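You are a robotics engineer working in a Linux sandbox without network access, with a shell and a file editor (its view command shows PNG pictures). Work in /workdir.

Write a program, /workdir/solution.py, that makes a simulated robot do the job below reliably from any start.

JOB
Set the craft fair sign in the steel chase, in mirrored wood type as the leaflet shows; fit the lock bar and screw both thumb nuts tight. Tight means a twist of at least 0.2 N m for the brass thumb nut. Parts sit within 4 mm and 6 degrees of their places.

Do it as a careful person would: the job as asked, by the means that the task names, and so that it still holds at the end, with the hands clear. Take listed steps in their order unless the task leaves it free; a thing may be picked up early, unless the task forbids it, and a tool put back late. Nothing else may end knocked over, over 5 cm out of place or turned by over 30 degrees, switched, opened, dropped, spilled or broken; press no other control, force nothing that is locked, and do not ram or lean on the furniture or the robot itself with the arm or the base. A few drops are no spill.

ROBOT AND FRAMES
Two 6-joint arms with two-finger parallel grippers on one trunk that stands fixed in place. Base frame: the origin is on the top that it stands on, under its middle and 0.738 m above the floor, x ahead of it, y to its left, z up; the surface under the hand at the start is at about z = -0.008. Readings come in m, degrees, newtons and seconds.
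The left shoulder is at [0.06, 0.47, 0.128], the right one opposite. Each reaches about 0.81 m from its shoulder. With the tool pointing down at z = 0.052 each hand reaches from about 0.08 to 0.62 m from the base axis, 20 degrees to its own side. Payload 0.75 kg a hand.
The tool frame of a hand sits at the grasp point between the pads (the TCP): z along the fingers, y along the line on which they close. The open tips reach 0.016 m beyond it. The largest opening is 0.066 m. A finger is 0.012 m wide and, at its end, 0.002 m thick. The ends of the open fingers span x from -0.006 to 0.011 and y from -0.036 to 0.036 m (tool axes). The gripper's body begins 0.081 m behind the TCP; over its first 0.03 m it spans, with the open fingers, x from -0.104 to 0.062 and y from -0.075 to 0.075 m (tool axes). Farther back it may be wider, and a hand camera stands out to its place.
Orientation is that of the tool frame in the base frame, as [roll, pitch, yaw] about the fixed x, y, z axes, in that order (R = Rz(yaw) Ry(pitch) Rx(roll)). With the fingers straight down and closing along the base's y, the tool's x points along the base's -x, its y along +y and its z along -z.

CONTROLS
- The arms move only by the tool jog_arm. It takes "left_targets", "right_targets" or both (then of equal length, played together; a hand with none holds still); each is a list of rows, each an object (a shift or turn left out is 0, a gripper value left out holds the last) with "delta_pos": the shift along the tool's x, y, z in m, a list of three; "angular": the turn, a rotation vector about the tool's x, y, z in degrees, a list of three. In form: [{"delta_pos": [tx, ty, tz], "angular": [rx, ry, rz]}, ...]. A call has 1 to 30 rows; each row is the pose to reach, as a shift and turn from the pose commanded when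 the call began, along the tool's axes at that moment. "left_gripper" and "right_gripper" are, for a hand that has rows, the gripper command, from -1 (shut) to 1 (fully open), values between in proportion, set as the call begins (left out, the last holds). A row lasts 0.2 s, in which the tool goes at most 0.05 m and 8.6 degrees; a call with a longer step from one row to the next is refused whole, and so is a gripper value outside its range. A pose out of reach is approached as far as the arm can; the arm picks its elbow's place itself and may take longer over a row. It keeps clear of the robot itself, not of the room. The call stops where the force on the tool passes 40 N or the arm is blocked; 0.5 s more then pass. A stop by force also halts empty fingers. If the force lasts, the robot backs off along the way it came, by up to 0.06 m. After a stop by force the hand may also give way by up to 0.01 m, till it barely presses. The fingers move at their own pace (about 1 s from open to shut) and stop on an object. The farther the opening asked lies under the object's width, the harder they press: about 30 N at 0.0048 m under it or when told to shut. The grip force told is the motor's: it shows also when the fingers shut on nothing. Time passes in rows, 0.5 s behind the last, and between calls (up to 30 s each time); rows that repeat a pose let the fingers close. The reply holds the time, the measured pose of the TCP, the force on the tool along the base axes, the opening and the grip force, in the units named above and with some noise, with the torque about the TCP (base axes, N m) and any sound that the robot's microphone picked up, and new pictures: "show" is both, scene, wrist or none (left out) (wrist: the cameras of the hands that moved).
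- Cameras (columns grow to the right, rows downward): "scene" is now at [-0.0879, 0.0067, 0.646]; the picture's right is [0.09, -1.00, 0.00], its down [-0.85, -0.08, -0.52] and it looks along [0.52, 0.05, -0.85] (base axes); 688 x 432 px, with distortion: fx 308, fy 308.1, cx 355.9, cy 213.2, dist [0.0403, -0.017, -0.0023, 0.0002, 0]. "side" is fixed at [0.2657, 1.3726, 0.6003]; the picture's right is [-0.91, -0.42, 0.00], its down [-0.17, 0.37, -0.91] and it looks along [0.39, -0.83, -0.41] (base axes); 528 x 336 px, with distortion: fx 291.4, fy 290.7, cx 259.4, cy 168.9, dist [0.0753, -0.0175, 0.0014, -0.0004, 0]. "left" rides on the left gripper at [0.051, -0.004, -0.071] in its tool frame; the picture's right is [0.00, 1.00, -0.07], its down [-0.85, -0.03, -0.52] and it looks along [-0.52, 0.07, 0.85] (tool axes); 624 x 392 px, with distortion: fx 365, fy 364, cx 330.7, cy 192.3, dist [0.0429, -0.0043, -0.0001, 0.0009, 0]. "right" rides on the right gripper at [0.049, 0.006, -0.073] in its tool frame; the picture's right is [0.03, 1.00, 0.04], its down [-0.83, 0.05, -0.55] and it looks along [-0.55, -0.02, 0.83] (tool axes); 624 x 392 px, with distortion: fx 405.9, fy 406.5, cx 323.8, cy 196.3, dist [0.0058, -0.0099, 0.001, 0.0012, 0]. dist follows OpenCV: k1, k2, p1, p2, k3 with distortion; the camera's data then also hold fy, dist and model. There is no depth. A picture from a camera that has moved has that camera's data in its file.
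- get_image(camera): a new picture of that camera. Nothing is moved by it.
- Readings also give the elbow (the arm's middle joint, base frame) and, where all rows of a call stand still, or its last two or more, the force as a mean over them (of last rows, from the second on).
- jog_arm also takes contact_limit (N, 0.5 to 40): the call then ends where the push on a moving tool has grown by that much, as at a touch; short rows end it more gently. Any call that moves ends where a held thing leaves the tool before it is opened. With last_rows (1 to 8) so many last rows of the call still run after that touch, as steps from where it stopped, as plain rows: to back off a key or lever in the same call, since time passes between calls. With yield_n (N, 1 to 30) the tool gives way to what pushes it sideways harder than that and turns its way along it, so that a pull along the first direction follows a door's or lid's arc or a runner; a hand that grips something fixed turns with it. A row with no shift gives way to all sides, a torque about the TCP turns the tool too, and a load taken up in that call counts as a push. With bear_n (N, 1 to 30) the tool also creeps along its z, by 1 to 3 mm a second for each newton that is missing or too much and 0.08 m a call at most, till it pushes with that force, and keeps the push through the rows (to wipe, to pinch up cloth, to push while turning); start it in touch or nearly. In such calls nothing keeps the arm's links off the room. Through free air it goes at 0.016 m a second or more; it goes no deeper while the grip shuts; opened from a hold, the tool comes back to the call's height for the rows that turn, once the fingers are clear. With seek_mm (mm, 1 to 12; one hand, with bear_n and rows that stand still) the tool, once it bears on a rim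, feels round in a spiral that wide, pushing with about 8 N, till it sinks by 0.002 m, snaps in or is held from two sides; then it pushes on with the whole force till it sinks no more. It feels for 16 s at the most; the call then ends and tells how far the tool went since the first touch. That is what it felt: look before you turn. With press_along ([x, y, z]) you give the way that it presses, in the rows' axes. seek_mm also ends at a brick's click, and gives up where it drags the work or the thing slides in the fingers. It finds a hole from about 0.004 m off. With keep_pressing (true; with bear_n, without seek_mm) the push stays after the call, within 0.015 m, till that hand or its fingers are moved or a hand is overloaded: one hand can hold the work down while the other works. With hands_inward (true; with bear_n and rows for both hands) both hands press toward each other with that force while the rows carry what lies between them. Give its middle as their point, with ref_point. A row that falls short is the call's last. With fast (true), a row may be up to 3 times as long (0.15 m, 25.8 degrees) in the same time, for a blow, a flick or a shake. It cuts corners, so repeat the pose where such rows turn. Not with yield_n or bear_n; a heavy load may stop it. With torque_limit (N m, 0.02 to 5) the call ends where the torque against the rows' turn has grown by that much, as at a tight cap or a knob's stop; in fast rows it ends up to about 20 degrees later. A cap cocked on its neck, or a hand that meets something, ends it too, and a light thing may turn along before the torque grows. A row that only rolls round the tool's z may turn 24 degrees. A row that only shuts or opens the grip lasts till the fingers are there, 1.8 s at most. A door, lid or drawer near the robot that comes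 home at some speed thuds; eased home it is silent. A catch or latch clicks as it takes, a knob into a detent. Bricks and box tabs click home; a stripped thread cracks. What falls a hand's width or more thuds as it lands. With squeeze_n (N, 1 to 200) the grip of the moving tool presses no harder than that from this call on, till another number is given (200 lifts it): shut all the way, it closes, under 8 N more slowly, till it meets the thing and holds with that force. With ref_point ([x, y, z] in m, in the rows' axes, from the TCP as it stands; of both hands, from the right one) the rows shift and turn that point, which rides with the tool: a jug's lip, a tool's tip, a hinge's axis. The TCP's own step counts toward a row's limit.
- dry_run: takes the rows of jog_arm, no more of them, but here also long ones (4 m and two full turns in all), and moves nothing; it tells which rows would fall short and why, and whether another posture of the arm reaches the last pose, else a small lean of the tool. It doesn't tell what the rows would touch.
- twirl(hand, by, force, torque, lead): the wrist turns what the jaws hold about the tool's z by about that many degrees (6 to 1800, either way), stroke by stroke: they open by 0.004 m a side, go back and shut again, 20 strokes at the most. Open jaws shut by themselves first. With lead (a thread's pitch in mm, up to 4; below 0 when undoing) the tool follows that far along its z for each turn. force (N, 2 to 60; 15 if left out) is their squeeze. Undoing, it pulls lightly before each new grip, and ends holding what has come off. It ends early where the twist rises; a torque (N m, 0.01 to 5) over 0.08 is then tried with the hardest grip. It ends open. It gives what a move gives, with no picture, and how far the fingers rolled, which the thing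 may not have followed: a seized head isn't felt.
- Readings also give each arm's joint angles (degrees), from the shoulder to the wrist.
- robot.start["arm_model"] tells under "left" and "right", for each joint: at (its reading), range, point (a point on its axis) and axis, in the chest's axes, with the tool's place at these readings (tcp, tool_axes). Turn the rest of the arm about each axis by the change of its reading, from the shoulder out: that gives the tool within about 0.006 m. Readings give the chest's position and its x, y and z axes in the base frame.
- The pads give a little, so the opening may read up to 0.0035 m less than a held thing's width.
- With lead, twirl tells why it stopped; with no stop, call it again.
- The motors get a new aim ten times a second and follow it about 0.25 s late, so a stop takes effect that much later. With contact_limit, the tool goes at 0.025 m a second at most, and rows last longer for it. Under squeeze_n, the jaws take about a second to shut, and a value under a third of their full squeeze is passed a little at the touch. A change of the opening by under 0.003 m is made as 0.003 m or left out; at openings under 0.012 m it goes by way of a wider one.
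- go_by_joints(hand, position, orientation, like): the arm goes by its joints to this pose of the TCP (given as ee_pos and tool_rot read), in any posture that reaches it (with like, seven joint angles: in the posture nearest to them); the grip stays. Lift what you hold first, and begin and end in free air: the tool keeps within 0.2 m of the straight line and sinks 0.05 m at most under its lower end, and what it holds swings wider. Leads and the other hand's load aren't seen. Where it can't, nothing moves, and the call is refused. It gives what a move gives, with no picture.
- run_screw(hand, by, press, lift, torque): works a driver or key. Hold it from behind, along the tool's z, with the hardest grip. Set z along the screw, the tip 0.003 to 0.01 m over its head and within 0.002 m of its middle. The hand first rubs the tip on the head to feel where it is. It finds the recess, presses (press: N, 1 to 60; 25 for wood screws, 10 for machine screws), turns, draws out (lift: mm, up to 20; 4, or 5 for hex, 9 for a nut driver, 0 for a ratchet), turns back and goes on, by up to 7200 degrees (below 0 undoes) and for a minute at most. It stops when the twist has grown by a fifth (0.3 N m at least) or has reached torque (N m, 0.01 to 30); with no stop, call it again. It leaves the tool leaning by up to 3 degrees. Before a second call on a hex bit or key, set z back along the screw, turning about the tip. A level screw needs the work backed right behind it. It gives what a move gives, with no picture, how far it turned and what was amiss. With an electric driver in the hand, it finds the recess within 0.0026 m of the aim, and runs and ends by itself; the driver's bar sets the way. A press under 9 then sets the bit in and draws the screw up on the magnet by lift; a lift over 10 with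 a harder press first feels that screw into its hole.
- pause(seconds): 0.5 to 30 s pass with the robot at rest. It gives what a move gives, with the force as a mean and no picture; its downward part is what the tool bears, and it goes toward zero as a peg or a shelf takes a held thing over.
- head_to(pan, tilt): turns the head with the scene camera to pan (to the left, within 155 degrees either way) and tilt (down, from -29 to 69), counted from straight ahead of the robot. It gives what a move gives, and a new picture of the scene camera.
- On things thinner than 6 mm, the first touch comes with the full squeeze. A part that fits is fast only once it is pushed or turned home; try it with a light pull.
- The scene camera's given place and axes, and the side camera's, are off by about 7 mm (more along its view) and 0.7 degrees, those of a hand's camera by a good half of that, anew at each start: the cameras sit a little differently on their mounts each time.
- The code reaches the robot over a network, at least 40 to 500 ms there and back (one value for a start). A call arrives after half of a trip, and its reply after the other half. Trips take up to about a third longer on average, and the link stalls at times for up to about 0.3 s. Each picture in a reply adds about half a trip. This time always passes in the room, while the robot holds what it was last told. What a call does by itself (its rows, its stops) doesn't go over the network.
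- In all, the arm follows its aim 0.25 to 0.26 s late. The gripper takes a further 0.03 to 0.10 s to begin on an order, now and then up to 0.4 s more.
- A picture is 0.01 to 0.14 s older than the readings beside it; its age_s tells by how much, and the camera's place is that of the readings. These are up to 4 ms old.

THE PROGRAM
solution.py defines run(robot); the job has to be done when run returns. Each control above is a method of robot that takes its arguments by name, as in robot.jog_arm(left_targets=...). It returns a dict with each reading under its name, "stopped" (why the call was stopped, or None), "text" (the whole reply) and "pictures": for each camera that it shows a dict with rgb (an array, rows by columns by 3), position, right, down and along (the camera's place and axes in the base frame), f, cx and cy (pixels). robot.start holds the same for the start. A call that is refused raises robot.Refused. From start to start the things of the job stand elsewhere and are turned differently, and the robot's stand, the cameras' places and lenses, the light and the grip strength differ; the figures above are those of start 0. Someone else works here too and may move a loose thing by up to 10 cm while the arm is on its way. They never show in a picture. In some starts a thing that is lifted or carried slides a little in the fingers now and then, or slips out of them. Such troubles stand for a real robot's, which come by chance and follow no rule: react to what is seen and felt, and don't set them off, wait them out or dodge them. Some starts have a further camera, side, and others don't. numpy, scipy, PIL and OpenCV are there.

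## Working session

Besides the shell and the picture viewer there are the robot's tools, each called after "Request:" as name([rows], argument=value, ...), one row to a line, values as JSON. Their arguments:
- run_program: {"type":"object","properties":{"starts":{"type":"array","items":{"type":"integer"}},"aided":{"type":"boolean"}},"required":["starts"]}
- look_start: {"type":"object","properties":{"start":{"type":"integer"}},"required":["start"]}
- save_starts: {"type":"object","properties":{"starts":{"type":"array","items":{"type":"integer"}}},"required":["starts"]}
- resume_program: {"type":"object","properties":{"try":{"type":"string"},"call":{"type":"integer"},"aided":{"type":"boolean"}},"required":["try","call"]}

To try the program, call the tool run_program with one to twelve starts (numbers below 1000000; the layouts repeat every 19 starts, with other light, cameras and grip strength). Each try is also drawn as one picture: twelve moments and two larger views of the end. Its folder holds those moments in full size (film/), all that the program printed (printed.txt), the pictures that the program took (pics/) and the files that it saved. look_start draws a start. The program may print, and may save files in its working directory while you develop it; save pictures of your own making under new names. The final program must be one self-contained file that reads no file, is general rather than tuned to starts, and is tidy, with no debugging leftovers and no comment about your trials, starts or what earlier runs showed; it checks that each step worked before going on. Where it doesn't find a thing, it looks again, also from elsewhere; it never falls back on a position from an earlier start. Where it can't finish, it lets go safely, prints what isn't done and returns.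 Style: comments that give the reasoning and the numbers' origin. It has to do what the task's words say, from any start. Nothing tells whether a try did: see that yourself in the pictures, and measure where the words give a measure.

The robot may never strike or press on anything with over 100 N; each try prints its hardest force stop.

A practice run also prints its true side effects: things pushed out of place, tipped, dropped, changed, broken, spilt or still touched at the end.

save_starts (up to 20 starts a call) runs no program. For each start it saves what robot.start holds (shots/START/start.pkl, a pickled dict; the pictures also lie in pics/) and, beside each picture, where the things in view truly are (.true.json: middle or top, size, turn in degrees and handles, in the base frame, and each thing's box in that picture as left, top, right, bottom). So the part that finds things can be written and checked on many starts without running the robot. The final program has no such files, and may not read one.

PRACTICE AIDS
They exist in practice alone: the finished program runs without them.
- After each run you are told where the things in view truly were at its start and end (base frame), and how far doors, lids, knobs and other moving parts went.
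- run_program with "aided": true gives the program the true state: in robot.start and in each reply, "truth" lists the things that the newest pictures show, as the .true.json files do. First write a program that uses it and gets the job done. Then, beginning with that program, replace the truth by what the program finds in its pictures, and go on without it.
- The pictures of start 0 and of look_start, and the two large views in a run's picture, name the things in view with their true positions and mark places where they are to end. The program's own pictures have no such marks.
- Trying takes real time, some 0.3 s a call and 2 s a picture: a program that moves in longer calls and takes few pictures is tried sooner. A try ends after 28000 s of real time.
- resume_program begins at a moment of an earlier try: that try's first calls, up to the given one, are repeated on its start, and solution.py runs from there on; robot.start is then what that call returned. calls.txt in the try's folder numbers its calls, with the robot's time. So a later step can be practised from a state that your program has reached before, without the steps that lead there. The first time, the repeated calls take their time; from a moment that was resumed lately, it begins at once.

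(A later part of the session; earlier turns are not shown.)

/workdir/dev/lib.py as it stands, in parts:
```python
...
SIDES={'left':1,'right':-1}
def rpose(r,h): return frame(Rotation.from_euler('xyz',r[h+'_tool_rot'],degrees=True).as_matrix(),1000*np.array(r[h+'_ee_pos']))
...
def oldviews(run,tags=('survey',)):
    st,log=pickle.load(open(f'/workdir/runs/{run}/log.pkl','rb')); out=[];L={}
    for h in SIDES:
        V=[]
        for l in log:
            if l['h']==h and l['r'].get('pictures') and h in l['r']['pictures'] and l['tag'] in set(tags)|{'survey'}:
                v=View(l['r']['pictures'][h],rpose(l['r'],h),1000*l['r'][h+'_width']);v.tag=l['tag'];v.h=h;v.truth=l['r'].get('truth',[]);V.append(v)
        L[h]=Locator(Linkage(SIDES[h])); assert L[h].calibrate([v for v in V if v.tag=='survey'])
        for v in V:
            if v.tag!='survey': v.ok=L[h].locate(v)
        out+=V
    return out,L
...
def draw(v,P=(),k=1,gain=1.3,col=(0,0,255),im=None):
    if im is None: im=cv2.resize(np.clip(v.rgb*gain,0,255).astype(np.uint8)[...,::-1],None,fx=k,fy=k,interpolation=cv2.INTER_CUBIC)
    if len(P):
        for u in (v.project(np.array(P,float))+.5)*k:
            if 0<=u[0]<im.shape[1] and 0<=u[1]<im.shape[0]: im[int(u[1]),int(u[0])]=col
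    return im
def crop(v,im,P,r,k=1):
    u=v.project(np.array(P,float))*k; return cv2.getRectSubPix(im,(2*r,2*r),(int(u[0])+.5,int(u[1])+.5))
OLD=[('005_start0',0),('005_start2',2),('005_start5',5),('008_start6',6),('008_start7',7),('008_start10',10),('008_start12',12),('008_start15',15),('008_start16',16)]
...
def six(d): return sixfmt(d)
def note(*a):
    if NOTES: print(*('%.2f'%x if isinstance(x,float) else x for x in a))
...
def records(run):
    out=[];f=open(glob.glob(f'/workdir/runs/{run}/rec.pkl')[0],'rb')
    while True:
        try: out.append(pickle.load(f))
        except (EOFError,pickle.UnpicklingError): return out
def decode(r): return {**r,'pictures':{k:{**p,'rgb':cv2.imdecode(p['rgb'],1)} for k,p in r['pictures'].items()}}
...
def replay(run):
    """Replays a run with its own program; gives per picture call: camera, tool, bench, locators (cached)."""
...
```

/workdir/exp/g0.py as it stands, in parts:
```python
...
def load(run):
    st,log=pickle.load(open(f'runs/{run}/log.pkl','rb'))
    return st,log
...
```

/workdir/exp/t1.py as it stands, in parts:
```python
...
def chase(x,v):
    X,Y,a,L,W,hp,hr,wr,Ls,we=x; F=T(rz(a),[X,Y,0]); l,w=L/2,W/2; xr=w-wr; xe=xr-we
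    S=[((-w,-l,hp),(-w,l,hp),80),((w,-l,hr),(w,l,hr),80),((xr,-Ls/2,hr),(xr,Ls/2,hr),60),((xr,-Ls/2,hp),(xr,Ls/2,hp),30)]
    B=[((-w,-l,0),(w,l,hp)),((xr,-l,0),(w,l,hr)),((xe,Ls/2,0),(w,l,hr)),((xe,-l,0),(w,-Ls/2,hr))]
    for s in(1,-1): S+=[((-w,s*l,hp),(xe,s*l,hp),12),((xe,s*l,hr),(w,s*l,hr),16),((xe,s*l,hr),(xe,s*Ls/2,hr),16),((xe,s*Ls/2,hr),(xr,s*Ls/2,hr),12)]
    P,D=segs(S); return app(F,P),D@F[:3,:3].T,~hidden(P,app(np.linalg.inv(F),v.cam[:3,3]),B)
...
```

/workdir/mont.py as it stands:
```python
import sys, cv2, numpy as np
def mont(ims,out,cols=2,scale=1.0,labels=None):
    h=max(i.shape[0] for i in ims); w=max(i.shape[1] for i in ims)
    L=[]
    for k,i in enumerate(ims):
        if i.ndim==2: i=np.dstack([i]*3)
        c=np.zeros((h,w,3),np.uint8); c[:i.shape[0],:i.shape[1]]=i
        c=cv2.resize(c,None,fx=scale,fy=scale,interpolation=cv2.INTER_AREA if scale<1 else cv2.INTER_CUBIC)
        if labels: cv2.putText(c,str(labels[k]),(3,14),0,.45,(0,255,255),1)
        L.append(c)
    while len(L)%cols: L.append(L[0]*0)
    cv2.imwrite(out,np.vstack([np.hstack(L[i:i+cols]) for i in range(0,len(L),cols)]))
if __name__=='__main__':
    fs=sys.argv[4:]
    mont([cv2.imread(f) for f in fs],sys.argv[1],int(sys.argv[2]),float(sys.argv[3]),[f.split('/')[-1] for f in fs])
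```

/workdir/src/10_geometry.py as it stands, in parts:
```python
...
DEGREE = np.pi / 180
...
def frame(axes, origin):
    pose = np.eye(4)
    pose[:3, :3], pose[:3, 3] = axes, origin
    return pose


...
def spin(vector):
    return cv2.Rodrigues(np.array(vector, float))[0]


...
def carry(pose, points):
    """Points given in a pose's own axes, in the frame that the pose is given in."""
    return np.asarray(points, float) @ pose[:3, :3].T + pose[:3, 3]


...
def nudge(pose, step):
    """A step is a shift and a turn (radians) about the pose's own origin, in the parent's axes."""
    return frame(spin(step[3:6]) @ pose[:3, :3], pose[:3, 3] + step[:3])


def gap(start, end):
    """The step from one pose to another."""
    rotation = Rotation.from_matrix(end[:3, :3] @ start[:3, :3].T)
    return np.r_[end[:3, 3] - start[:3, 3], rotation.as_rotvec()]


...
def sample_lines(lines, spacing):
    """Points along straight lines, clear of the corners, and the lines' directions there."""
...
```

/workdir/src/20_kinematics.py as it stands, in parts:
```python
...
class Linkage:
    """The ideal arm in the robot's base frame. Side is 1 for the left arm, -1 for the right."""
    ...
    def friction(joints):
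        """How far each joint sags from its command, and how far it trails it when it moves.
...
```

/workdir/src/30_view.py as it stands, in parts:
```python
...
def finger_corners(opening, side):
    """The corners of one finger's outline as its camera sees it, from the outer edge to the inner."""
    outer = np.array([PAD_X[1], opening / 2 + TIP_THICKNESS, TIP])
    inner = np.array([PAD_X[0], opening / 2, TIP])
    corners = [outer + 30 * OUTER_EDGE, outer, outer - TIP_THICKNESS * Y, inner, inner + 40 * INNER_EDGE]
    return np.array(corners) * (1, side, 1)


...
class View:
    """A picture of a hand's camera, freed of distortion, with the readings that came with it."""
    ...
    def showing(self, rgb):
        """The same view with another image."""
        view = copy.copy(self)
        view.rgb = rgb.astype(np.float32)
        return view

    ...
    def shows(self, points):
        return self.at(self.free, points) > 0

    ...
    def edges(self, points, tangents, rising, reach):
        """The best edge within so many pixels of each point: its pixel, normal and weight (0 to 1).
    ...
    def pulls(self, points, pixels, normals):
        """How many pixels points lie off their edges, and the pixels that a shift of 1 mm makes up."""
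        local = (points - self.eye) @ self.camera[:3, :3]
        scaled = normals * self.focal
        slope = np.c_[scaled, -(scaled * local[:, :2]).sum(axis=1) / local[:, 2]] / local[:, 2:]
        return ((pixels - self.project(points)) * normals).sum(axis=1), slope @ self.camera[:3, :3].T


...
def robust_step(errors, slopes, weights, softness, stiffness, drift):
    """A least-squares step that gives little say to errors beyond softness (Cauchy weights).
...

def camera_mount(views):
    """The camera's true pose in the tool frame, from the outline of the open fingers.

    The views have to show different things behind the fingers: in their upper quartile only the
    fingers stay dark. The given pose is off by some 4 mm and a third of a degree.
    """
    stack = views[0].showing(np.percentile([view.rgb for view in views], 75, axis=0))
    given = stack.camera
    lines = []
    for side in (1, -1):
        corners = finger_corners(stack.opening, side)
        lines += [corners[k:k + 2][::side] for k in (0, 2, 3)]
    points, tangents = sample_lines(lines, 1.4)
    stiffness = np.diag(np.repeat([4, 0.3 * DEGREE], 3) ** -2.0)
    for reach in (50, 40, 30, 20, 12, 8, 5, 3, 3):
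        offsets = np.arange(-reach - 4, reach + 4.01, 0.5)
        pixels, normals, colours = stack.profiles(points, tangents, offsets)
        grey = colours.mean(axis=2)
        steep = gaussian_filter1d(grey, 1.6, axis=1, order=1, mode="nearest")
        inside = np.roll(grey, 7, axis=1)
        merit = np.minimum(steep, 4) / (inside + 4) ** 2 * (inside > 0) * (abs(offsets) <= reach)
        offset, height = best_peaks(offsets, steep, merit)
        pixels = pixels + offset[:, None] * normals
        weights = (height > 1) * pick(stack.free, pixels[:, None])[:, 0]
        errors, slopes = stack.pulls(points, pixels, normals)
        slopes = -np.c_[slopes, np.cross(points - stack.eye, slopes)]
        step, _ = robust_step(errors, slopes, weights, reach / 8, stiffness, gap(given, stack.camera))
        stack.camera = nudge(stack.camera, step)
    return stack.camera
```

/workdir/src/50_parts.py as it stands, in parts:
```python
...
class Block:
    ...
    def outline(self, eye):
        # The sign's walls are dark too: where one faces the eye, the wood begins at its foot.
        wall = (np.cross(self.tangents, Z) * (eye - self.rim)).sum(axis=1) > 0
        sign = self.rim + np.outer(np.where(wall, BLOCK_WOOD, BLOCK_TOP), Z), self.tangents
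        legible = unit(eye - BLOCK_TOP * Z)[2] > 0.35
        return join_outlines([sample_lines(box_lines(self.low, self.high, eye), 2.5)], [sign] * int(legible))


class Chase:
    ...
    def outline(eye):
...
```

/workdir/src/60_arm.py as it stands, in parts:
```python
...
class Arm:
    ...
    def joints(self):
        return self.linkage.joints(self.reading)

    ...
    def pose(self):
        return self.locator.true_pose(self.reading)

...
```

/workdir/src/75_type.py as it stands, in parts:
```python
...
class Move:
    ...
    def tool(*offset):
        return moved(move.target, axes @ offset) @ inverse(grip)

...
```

```bash
cd /workdir && grep -v "stops so far" runs/010_start4/notes.txt | head -80 | cut -c1-220; python3 - <<'E'
exec(open('/workdir/dev/lib.py').read())
R=records('010_start4')
for n,(a,k,r) in enumerate(R):
    if isinstance(r,dict) and r['stopped']:
        print(n,r['text'][:1500]);break
E
```

```text
44 survey 1.00 RFAITCA*FR 2 True
44 move 0 R [-62. 285.  11.] 0 left direct 0
47   gone
47 move 0 R [  22. -322.   11.] 0 right [ 44. -66.   0.] 0
50 move 0 R [  22. -323.   11.] 0 right [ 44. -66.   0.] 0
52   at grasp [ 0.3  -0.87 -0.21 -0.14  0.18 -0.01]
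53   shut -1.13 [ 0.5  -0.96 -0.91 -0.14  0.18 -0.01]
56   held [-1.76  0.12 -0.74 -0.14 -1.23 -0.07] 0.88
60   placed [-0.52  0.09 -0.   -0.   -0.    0.01] chase [-0.22  0.13  0.11] 0.78
60 move 0 R [ 43. -66.  11.] 0 left direct 0
65 move 0 R [ 43. -66.  11.] 0 left direct 0
69   at grasp [0.32 0.31 0.85 0.22 0.08 0.03]
70   shut -1.13 [ 0.73 -0.08  0.65  0.22  0.07  0.33]
73   held [-1.86  0.2   0.64 -0.42 -0.5  -0.08] 0.87
76   held [ 0.1   0.12 -0.16 -0.36 -0.05 -0.23] 0.88
77   low [-2.3  -1.62  0.57]
78   home [-2.11 -0.85  0.7 ]
81   placed [-3.45 -0.77  0.    0.   -0.   -0.43] chase [-0.19  0.   -0.03] 0.81
81 move 1 I [-138.  404.   11.] 0 left direct 10
83 move 1 I [-138.  404.   11.] 0 left direct 10
85   at grasp [-0.72 -0.07  0.4  -0.05 -0.07 -0.14]
86   shut -1.13 [-0.91 -0.27  0.1  -0.02  0.07 -0.15]
89   held [-0.39 -0.74 -1.75 -0.42 -0.83 -0.22] 0.79
93   held [-0.26  0.47  0.52 -1.78  0.12 -1.06] 0.84
94   low [-3.93 -7.35  3.27]
95   home [-3.26 -5.65  3.37]
98   placed [-4.31 -6.7   0.    0.   -0.   -1.09] chase [0.36 0.64 0.13] 0.75
98 move 1 I [-44.  83.  20.] 0 left direct 0
101 move 1 I [-43.  85.  23.] 6 left direct 6
106   at grasp [ 0.85  0.82 -0.85 -0.24 -0.24 -0.17]
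107   shut -0.73 [ 1.74  0.25 -0.27 -0.54 -0.23 -0.27]
111   held None None
111   lost 33.40
113 search [-44.  84.   0.]
115 search [-80.  66.   0.]
115 move 1 I [-40. 100.  20.] 0 left direct 0
117 move 1 I [-40. 100.  20.] 0 left direct 0
124   at grasp [ 0.52 -0.44  4.42 -0.17 -0.15  0.39]
125   shut -0.83 [ 0.65 -1.72  4.71 -0.28 -0.23 -0.41]
129   held [-0.87  0.16  3.96 -0.77 -0.58 -2.15] 0.78
135   held [-0.03  0.07 -0.1  -0.35 -0.32 -0.1 ] 0.84
136   low [-2.71 -3.46  1.82]
137   home [-1.44 -2.64  1.59]
140   placed [-1.56 -1.87  0.    0.   -0.   -0.82] chase [0.32 0.02 0.07] 0.75
140 move 2 A [ -54. -236.   11.] 0 right [ 44. -66.   0.] 0
143 move 2 A [ -54. -236.   11.] 0 right [ 44. -66.   0.] 0
145   at grasp [-0.11  0.26 -0.18  0.14  0.09  0.33]
146   shut -1.13 [-1.28 -1.35 -1.75 -0.19  0.4   0.34]
149   held [ 0.69  0.16 -1.74 -0.82 -0.73  0.19] 0.87
153   placed [ 0.42  0.76 -0.   -0.   -0.    0.26] chase [-0.05  0.07 -0.05] 0.89
153 move 2 A [ 44. -66.  11.] 0 left direct 0
157 move 2 A [ 44. -66.  11.] 0 left direct 0
161   at grasp [-0.54 -0.1  -0.82  0.19  0.21  0.14]
162   shut -1.13 [-0.45  0.1  -0.81  0.29  0.24  0.14]
165   held [ 0.04 -0.06 -1.12  0.78 -0.26  0.39] 0.84
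172   held [ 1.53  0.23 -2.7  -2.39 13.3   1.29] 0.79
173   low [ 0.56 -8.13 22.69]
174   home [ 1.86 -8.96 23.14]
177 move 2 A [-71. 401.  11.] 0 left direct 0
180 move 2 A [-71. 401.  11.] 0 left direct 0
182   at grasp [ 0.98  0.32  1.08  0.03 -0.03  0.04]
183   shut -1.13 [0.7  0.52 0.6  0.21 0.11 0.14]
186   held [ 0.06  0.04  0.46  0.47 -0.41  0.24] 0.83
193   held [ 0.18 -0.02 -6.32  0.12 -0.55 -0.05] 0.87
194   low [ 0.33 -5.5  23.26]
195   home [ 1.21 -6.44 23.28]
198   placed [-0.26 -6.68 22.82  0.44 -0.04 -0.39] chase [ 0.11 -0.05 -0.03] 0.78
198 move 2 A [-40.  63.  43.] 0 left direct 0
201 move 2 A [-40.  63.  43.] 1 left direct 0
205   at grasp [-0.94 -0.26 -0.83  0.05  0.22  0.14]
206   shut -1.13 [-1.04 -0.26 -0.63  0.05  0.23 -0.06]
209   held [ 0.12  0.06 -0.73  0.22 -0.01  0.2 ] 0.81
216   held [-0.74  0.08 -5.17 -0.39 -0.63 -0.01] 0.84
217   low [-1.34 -4.26 23.26]
218   home [-1.38 -5.37 22.82]
221   placed [-1.65 -5.73 22.92  0.28 -0.18 -0.35] chase [ 0.13 -0.09 -0.03] 0.77
221 move 2 A [-41.  64.  43.] 0 left direct 0
224 move 2 A [-41.  64.  43.] 0 left direct 0
226   at grasp [ 0.29 -0.08 -0.89  0.1  -0.16 -0.01]
227   shut -1.13 [ 0.59  0.32 -1.68 -0.    0.15 -0.21]
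122 time: 298.5
left_ee_pos: [0.3213, 0.1679, 0.0382]
left_tool_rot: [-178.9, -1.1, -93.7]
left_ft_force: [0.7, -1.0, 4.0]
left_moment: [0.08, -0.11, 0.02]
left_width: 0.0458
left_grasp_force: 0.0
left_joint angles: [49.1, 16.3, 0.0, 106.3, 0.0, 55.8, 135.4]
left_elbow: [0.152, 0.3629, 0.3991]
right_ee_pos: [0.3052, -0.4186, 0.2501]
right_tool_rot: [179.7, 0.8, -179.2]
right_ft_force: [0.2, -0.3, 0.4]
right_moment: [0.02, 0.03, 0.04]
right_width: 0.043
right_grasp_force: 0.1
right_joint angles: [11.7, -21.0, 0.0, 107.1, 0.2, 93.0, 10.8]
right_elbow: [0.009, -0.481, 0.4289]
left joints allow a turn about the tool's z of: [310.0, -40.0]
chest position: [-0.0001, -0.0001, 0.1281]
chest axes: [[1.0, -0.0001, 0.0001], [0.0001, 1.0, 0.0], [-0.0001, 0.0, 1.0]]
stops so far: 1, the hardest at 41 N
stopped in row 1 (left hand): the force on the tool passed its limit at 41 N (the readings are from after the stop); the commanded pose is now the measured one
```

```bash
cd /workdir && cat > dev/cmdlog.py <<'E'
# cmdlog.py run first last: commanded and read joints, forces
exec(open('/workdir/dev/lib.py').read())
R=records(sys.argv[1]);a,b=int(sys.argv[2]),int(sys.argv[3])
L={h:Linkage(s) for h,s in SIDES.items()}
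C={h:rpose(R[0][2],h) for h in L}
for n,(name,k,r) in enumerate(R):
    if not n or isinstance(r,str): continue
    hs=[]
    if name=='go_by_joints':
        C[k['hand']]=frame(Rotation.from_euler('xyz',k['orientation'],degrees=True).as_matrix(),1000*np.array(k['position']));hs=[k['hand']]
    elif name=='jog_arm':
        for h in L:
            if h+'_targets' in k:
                t=k[h+'_targets'][-1];hs.append(h)
                C[h]=C[h]@frame(spin(np.array(t['angular'])*DEGREE),1000*np.array(t['delta_pos']))
                if r['stopped']: C[h]=rpose(r,h)
    elif 'hand' in k: hs=[k['hand']]
    if a<=n<=b:
        for h in hs:
            P=rpose(r,h);q=L[h].joints(P);c=L[h].joints(C[h]);sag,tr=Linkage.friction(q)
            print(n,h[0],len(k.get(h+'_targets',[])),'t%.1f'%r['time'],'pos',P[:3,3],'cmd-pos',C[h][:3,3]-P[:3,3],'lead/trail',(c-q+sag)/tr,'F',np.array(r[h+'_ft_force']),'w %.1f'%(1000*r[h+'_width']),'STOP' if r['stopped'] else '')
E
python3 dev/cmdlog.py 010_start4 72 96; python3 dev/cmdlog.py 010_start4 120 137
```

```text
72 l 18 t191.2 pos [323.  175.1  75.1] cmd-pos [ 1.62 -0.73 10.92] lead/trail [-0.54 -1.31  1.66 -0.08 -2.38  1.57] F [ 7.  -7.3 -1. ] w 33.0 
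73 l 1 t192.0 pos [322.9 175.1  75. ] cmd-pos [ 1.72 -0.73 11.02] lead/trail [-0.6  -1.31  1.6  -0.08 -2.29  1.5 ] F [ 6.3 -8.2 -1.9] w 33.0 
74 l 8 t194.4 pos [318.6 173.1  47. ] cmd-pos [ 0.25 -1.41  1.46] lead/trail [-0.33  1.25  0.23  2.28  0.5  -1.98] F [ 1.  -0.9  2.8] w 33.0 
75 l 1 t195.3 pos [319.3 174.1  46.1] cmd-pos [ 2.54 -2.07  2.41] lead/trail [-0.14  1.07  0.2  -0.76 -1.5  -1.02] F [-2.8  3.3  2.5] w 33.0 
76 l 1 t196.1 pos [319.3 174.1  46.1] cmd-pos [ 2.54 -2.07  2.41] lead/trail [-0.14  1.07  0.2  -0.76 -1.5  -1.02] F [-3.1  3.4  0.9] w 33.0 
77 l 7 t198.3 pos [319.5 174.   34.6] cmd-pos [ 0.96 -1.01  1.18] lead/trail [-1.05  1.24  0.36  2.54 -0.08 -2.24] F [-0.9 -0.4  7.8] w 33.0 
78 l 6 t200.2 pos [319.7 174.8  34.7] cmd-pos [8.29 0.59 4.31] lead/trail [-5.47  1.03 -0.73  0.53 -0.66 -3.54] F [-6.4  4.5  2.8] w 33.0 
79 l 2 t201.4 pos [315.8 174.8  35.3] cmd-pos [12.19  0.59  3.71] lead/trail [-6.64  1.25 -0.99 -2.45 -3.09 -4.33] F [-11.2   7.4  11.2] w 41.4 
80 l 10 t204.1 pos [322.6 180.9  77.7] cmd-pos [ 3.01 -4.   14.3 ] lead/trail [ 0.   -1.05 -0.64  0.91 -0.06  0.51] F [ 1.  -0.6 -5.6] w 43.0 
81 l 1 t204.9 pos [322.6 180.9  77.7] cmd-pos [ 3.01 -4.   14.3 ] lead/trail [ 0.   -1.05 -0.64  0.91 -0.06  0.51] F [ 1.3 -1.2 -5.4] w 43.0 
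82 l 26 t211.0 pos [232.3 477.   71.3] cmd-pos [-0.07  0.28  1.85] lead/trail [-1.7  -1.12  1.1   1.16  0.18  0.73] F [ 7.2  0.6 -1.3] w 65.9 
83 l 1 t211.8 pos [232.  477.1  71.1] cmd-pos [0.23 0.18 2.05] lead/trail [-1.4  -1.01  0.92  1.11  0.34  0.49] F [ 6.9  0.9 -1.3] w 65.9 
84 l 2 t213.5 pos [231.  477.2  71.1] cmd-pos [1.23 0.08 2.05] lead/trail [-0.7  -0.59  0.63  0.87 -0.12  0.73] F [ 7.1  0.  -1.2] w 46.1 
85 l 15 t217.1 pos [231.7 477.6  23.7] cmd-pos [ 0.77 -0.73 -0.82] lead/trail [ 1.1   1.68  0.7   0.64 -1.33  0.29] F [-0.1  1.3  3.5] w 46.1 
86 l 2 t218.6 pos [231.5 477.4  23.4] cmd-pos [ 0.97 -0.53 -0.52] lead/trail [ 0.57  1.37  0.73  0.89 -1.42 -0.38] F [-1.1  1.5  4.7] w 33.0 
87 l 7 t220.6 pos [232.1 477.9  71. ] cmd-pos [5.1  0.34 5.74] lead/trail [ 1.49 -1.31 -1.03 -0.92  0.6   2.94] F [ 0.6  0.4 -5.2] w 33.0 
88 l 24 t226.1 pos [322.5 158.5  76.1] cmd-pos [ 2.66 -3.24  5.61] lead/trail [ 0.2   0.97 -0.98 -0.03  0.72 -0.36] F [-5.1  4.8  0. ] w 33.0 
89 l 1 t226.9 pos [322.6 158.   76.1] cmd-pos [ 2.56 -2.74  5.61] lead/trail [-0.07  0.88 -0.76  0.14  0.69 -1.35] F [-4.7  5.7 -1.4] w 33.0 
90 l 9 t229.6 pos [317.6 157.2  45. ] cmd-pos [ 0.65 -0.48  1.43] lead/trail [ 0.    0.95  0.96 -0.12 -1.01 -1.28] F [0.7 0.1 3. ] w 33.0 
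91 l 1 t230.4 pos [318.9 158.1  44. ] cmd-pos [ 0.65 -0.46  2.27] lead/trail [ 0.19  0.86  0.69 -0.93 -0.1   2.32] F [0.7 0.3 3.2] w 33.0 
92 l 1 t231.3 pos [319.4 158.6  44.8] cmd-pos [ 4.08 -4.58 15.24] lead/trail [-0.88 -1.14 -0.81  2.86  0.67 -2.17] F [ 0.8 -1.9 -5.5] w 33.0 
93 l 1 t232.1 pos [319.4 158.5  44.9] cmd-pos [ 4.08 -4.48 15.14] lead/trail [-0.94 -1.14 -0.76  2.89  0.58 -2.27] F [-1.  -0.6 -5.9] w 33.0 
94 l 7 t234.3 pos [316.6 152.7  35.5] cmd-pos [ 1.54  4.14 -1.5 ] lead/trail [-1.39  1.15  1.75 -5.16 -0.69  3.51] F [ 0.9 -3.1  8.5] w 33.0 
95 l 9 t236.8 pos [317.3 154.4  35.6] cmd-pos [ 6.49  9.87 -2.65] lead/trail [-7.83  1.5   1.38 -4.13  1.53 -2.22] F [-0.1 -6.1  8.7] w 33.0 
96 l 2 t238.9 pos [314.9 154.2  35.5] cmd-pos [ 8.89 10.07 -2.55] lead/trail [-8.83  1.43  1.62 -5.13 -0.86 -4.23] F [-3.9  3.5  7.6] w 41.9 
120 l 1 t296.7 pos [320.8 168.5  38. ] cmd-pos [ 3.99 -5.27 -5.1 ] lead/trail [ 0.14  3.07 -1.    0.49 -4.18 -5.39] F [-14.7  16.7  21.8] w 44.3 
121 l 1 t297.5 pos [321.1 168.4  37.9] cmd-pos [ 5.03 -4.82 -9.63] lead/trail [-1.46  3.93 -0.86  2.49 -6.2  -8.38] F [-17.5  17.9  29.6] w 43.8 
122 l 1 t298.5 pos [321.3 167.9  38.2] cmd-pos [0. 0. 0.] lead/trail [0.   1.31 0.82 0.   0.   0.  ] F [ 0.7 -1.   4. ] w 45.8 STOP
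123 l 1 t299.9 pos [322.  167.5  37.9] cmd-pos [ -3.35   2.35 -11.29] lead/trail [ 0.02  3.26  1.71  2.   -0.88 -3.49] F [-1.8  1.9 19.5] w 42.2 
124 l 1 t301.3 pos [321.8 167.5  37.9] cmd-pos [ -0.69  -1.24 -12.27] lead/trail [ 0.29  3.92  0.5   1.99 -3.1  -5.68] F [-12.2  13.8  26.6] w 43.0 
125 l 2 t302.5 pos [321.9 166.2  38.2] cmd-pos [ -0.79   0.06 -12.57] lead/trail [-0.27  3.83  0.86  1.85 -2.93 -1.5 ] F [-8.6  9.3 21.3] w 33.3 
126 l 6 t304.4 pos [320.6 168.4  73.9] cmd-pos [ 2.35 -2.24  8.67] lead/trail [-1.06  0.16 -0.6   1.93  1.29  0.06] F [ 1.1 -1.1 -5.5] w 33.3 
127 l 0 t305.2 pos [320.8 168.3  75.6] cmd-pos [ 3.86 -4.11 15.12] lead/trail [-0.99 -1.02 -0.88  1.96 -0.06  0.12] F [ 1.  -2.2 -5.2] w 33.3 
128 l 4 t306.7 pos [320.9 157.7  76.3] cmd-pos [ 1.62 -4.03  4.76] lead/trail [ 1.1   0.9  -0.36 -0.11 -0.95  0.96] F [-4.6  4.4 -0.2] w 33.3 
129 l 1 t307.5 pos [321.  157.6  76.3] cmd-pos [ 1.52 -3.93  4.76] lead/trail [ 1.11  0.87 -0.28 -0.11 -1.    0.97] F [-4.3  5.1 -2.1] w 33.3 
130 l 8 t309.9 pos [318.8 156.2  51. ] cmd-pos [ 0.19 -2.16  0.86] lead/trail [ 1.39  1.19  0.77 -1.13 -1.69 -0.27] F [ 1.1 -0.3  2.3] w 33.3 
131 l 1 t310.9 pos [318.4 154.   50. ] cmd-pos [-0.03 -1.68  1.9 ] lead/trail [ 0.88  1.06  0.56 -0.08 -0.34  2.5 ] F [ 0.7 -1.1  2.6] w 33.3 
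132 l 1 t311.7 pos [318.3 156.1  49. ] cmd-pos [ 0.29 -1.55  2.83] lead/trail [ 1.03  1.09 -0.01 -1.12  1.24  2.66] F [1.4 0.2 2.1] w 33.3 
133 l 1 t312.6 pos [318.2 156.4  49.9] cmd-pos [ 2.8  -4.81  5.48] lead/trail [ 0.92  1.09 -1.3  -0.63  0.36  2.07] F [-5.3  6.2 -0.4] w 33.3 
134 l 1 t313.4 pos [319.6 154.4  49.6] cmd-pos [ 2.29 -5.55  5.93] lead/trail [ 0.77  0.83 -0.81  1.47 -1.12 -1.43] F [-3.1  5.6  0.9] w 33.3 
135 l 1 t314.3 pos [320.  153.9  49.6] cmd-pos [ 1.89 -5.05  5.93] lead/trail [ 0.79  0.9  -1.02  1.44  0.16 -0.26] F [-3.   3.3  1.6] w 33.3 
136 l 8 t316.7 pos [318.4 154.4  38.5] cmd-pos [-0.5  -0.66  0.24] lead/trail [ 0.22  1.1   1.28  1.08 -1.36  0.73] F [ 0. -1. 11.] w 33.1 
137 l 7 t318.8 pos [319.7 155.2  38.3] cmd-pos [ 4.98  5.1  -0.24] lead/trail [-4.91  1.17  1.31 -1.66 -0.51 -2.23] F [-0.8 -3.   7. ] w 33.1 
```

```bash
cd /workdir && cat > dev/t.py <<'E'
exec(open('/workdir/dev/lib.py').read())
at=replay('010_start4');ims=[]
for n in (76,81,93,98):
    v=at(n);im=draw(v,v.bench.chase.outline(v)[0],k=1.5);ims.append(im)
    print(n,v.tool[:3,3],v.bench.chase.pose[:3,3],v.bench.chase.scale)
mont(ims,'v/a.png',2,1)
print([t for t in at(81).truth if 'chase' in t['name'] or 'board' in t['name'] or 'R' in t['name']])
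E
python3 dev/t.py
```

```text
Not done: no way to take the flower
76 [-41.94 107.28  49.33] [-43.9    0.03  -0.  ] 1.003956817468975
81 [-39.29 113.79  80.9 ] [-43.9    0.03  -0.  ] 1.003956817468975
93 [-41.99  93.64  48.26] [-43.9    0.03  -0.  ] 1.003956817468975
98 [-47.7   90.05  79.4 ] [-43.9    0.03  -0.  ] 1.003956817468975
[{'name': 'steel type chase', 'centre': [0.317, 0.069, 0.018], 'size': [0.365, 0.08, 0.031], 'yaw': -91.0, 'tilt': 0, 'foot_top_z': [0.003, 0.034]}, {'name': 'blue work board', 'centre': [0.361, 0.068, -0.003], 'size': [0.86, 0.34, 0.012], 'yaw': -91.0, 'tilt': 0, 'foot_top_z': [-0.009, 0.003]}]
```

View /workdir/v/a.png

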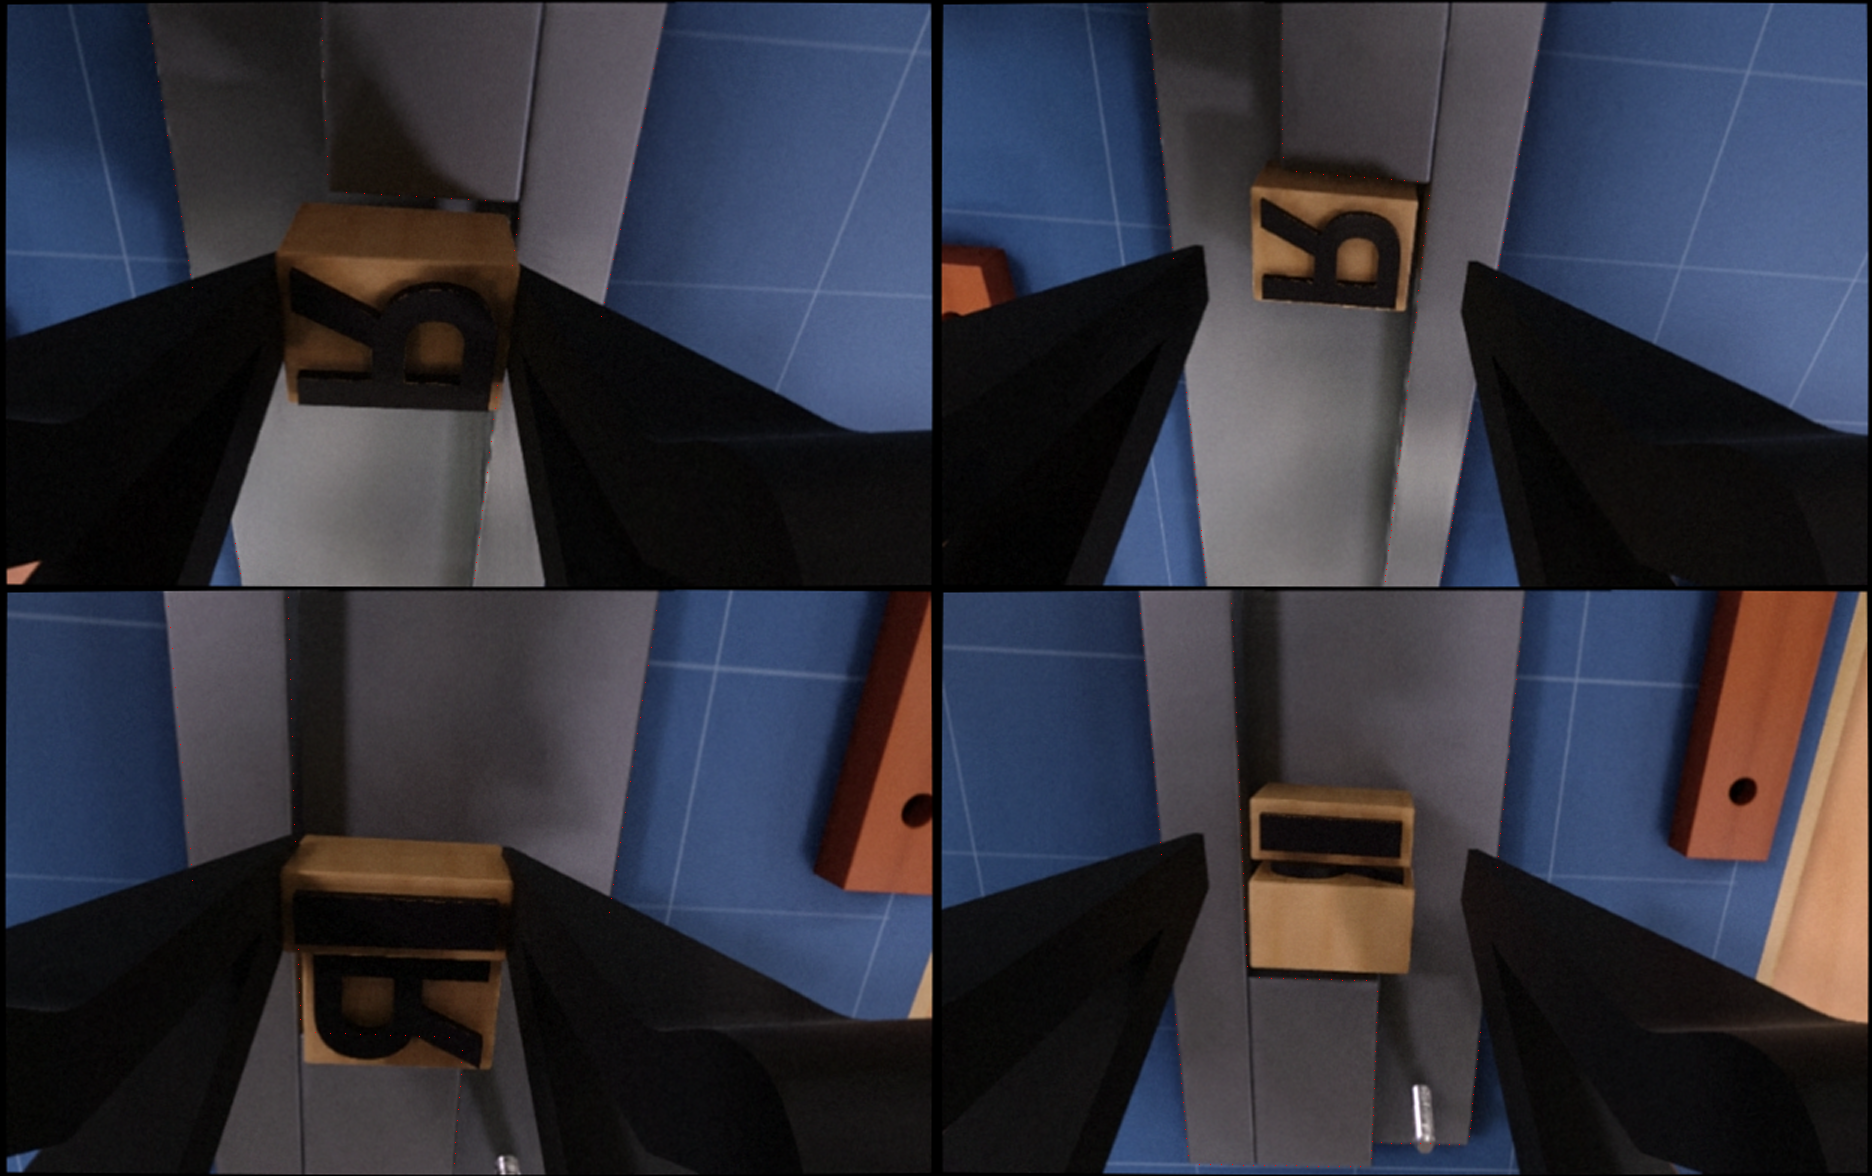

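```bash
cd /workdir && cat > dev/t.py <<'E'
exec(open('/workdir/dev/lib.py').read())
at=replay('010_start4');ims=[]
for n in (65,76,81,93):
    v=at(n);P=np.vstack([sample_lines([(c[k],c[k+1]) for k in range(4)],.5)[0] for c in (finger_corners(v.opening,1),finger_corners(v.opening,-1))])
    im=draw(v,carry(v.tool,P),k=3,gain=2.5,col=(0,255,0));ims.append(im[330:900,400:1600])
    print(n,v.opening,v.shop.arms[0].locator.mount[:3,3])
r=decode(at.R[81][2]);print(View(r['pictures']['left'],rpose(r,'left'),43).camera[:3,3])
mont(ims,'v/a.png',2,.8)
E
python3 dev/t.py
```

```text
65 65.9 [ 53.15   3.22 -68.86]
76 33.0 [ 53.15   3.22 -68.86]
81 43.0 [ 53.15   3.22 -68.86]
93 33.0 [ 53.15   3.22 -68.86]
[ 53.36  -1.59 -69.47]
```

View /workdir/v/a.png

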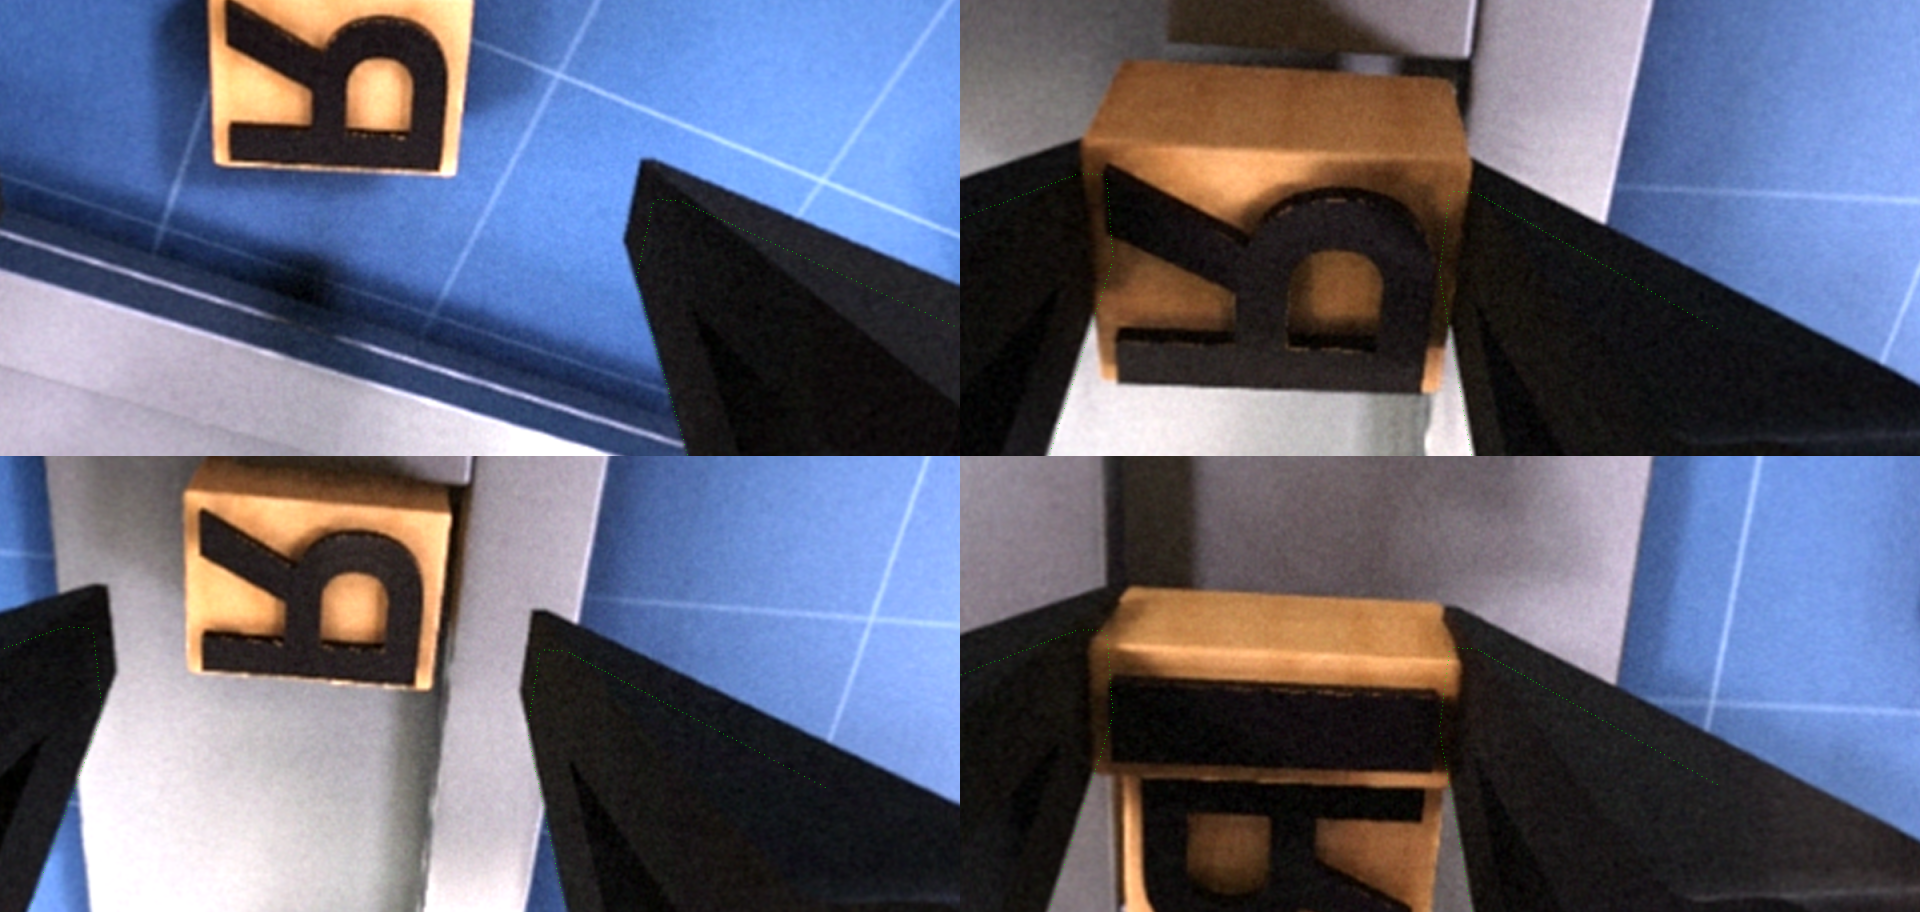

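```bash
cd /workdir && python3 - <<'E'
import re
s=open('src/30_view.py').read()
i=s.index('def camera_mount')
s=s[:i]+'''def camera_mount(views):
    """The camera's true pose in the tool frame, from the outline of the open fingers.

    The given pose is off by some 4 mm and a third of a degree. The views have to show different
    things behind the fingers: in their upper quartile only the fingers stay dark and colourless.
    The first steps go by colour alone, as a lit facet of a finger makes an edge in the brightness.
    """
    stack = views[0].showing(np.percentile([view.rgb for view in views], 75, axis=0))
    colour = np.percentile([np.ptp(cv2.blur(view.rgb, (3, 3)), axis=2) for view in views], 75, axis=0)
    coloured = np.dstack(3 * [200 * np.clip(colour / np.median(colour), 0.25, 0.6)])
    given = stack.camera
    lines = []
    for side in (1, -1):
        corners = finger_corners(stack.opening, side)
        lines += [corners[k:k + 2][::side] for k in (0, 2, 3)]
    points, tangents = sample_lines(lines, 1.4)
    stiffness = np.diag(np.repeat([4, 0.3 * DEGREE], 3) ** -2.0)
    for reach in (60, 40, 30, 20, 12, 8, 5, 3, 2, 2):
        view = stack.showing(coloured) if reach > 3 else stack
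        pixels, normals, weights = view.edges(points, tangents, np.ones(len(points), bool), reach)
        errors, slopes = view.pulls(points, pixels, normals)
        slopes = -np.c_[slopes, np.cross(points - view.eye, slopes)]
        step, _ = robust_step(errors, slopes, weights, reach / 8, stiffness, gap(given, view.camera))
        stack.camera = nudge(stack.camera, step)
    note('mount', six(gap(given, stack.camera)), np.mean(weights * (abs(errors) < 1)) / np.mean(stack.shows(points)), np.median(abs(errors[weights > .5])))  #DEV
    return stack.camera
'''
open('src/30_view.py','w').write(s)
E
cat > dev/t.py <<'E'
exec(open('/workdir/dev/lib.py').read())
ims=[]
def do(V):
    m=camera_mount(V);v=V[0].showing(np.percentile([view.rgb for view in V], 75, axis=0));v.camera=m
    P=np.vstack([sample_lines([(c[k],c[k+1]) for k in range(4)],.5)[0] for c in (finger_corners(v.opening,1),finger_corners(v.opening,-1))])
    im=draw(v,P,k=2,gain=2,col=(0,255,0))
    ims.append(np.hstack([crop(v,im,finger_corners(v.opening,s)[3],75,2) for s in (-1,1)]))
R=records('010_start4')
for h in SIDES:
    do([View(decode(r)['pictures'][h],rpose(r,h),1000*r[h+'_width']) for _,_,r in R[1:45] if h in r['pictures']])
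del R
for run,_ in OLD:
    st,log=pickle.load(open(f'/workdir/runs/{run}/log.pkl','rb'))
    for h in SIDES:
        do([View(l['r']['pictures'][h],rpose(l['r'],h),1000*l['r'][h+'_width']) for l in log if l['h']==h and l['tag']=='survey' and l['r'].get('pictures')])
mont(ims,'v/a.png',5,1)
E
python3 dev/t.py
```

```text
mount [-1.07  4.5  -6.12 -0.31  0.03 -0.31] 1.00 0.07
mount [ 0.62 -4.89  0.46  0.06  0.18  0.  ] 1.00 0.05
mount [-1.36  1.41 -0.5  -0.03  0.21 -0.08] 1.00 0.05
mount [ 0.21 -2.01  0.83 -0.08  0.01  0.29] 1.00 0.05
mount [-0.56  3.24 -3.52 -0.64 -0.37  0.33] 1.00 0.07
mount [ 0.    1.04  4.15  0.18 -0.02  0.01] 1.00 0.06
mount [-4.3   0.69 -1.03 -0.25 -0.42  0.17] 1.00 0.06
mount [-0.91 -0.39  2.9   0.43 -0.37  0.14] 0.99 0.07
mount [-0.48 -0.76 -0.99 -0.3  -0.29 -0.08] 1.00 0.09
mount [-1.4   1.06  2.59  0.05  0.26  0.05] 1.00 0.05
mount [-1.06  3.02  2.54 -0.31  0.18 -0.41] 1.00 0.13
mount [-1.06 -1.96  4.28 -0.08  0.03  0.61] 1.00 0.07
mount [ 3.19 -3.   -5.7  -0.22  0.14 -0.25] 1.00 0.07
mount [-4.07  0.43  4.96 -0.06  0.08 -0.03] 1.00 0.05
mount [ 0.86 -1.3  -6.59 -0.14 -0.03 -0.2 ] 1.00 0.06
mount [ 2.11 -1.57  6.41  0.14  0.48 -0.25] 1.00 0.08
mount [-3.47  5.05  6.64  0.02 -0.18 -0.47] 1.00 0.07
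mount [-0.49  0.49 -1.2   0.15  0.07  0.26] 1.00 0.06
mount [-5.3   2.62  2.97 -0.08 -0.18 -0.07] 1.00 0.06
mount [-2.55 -2.12  5.38  0.18 -0.31  0.07] 1.00 0.07
```

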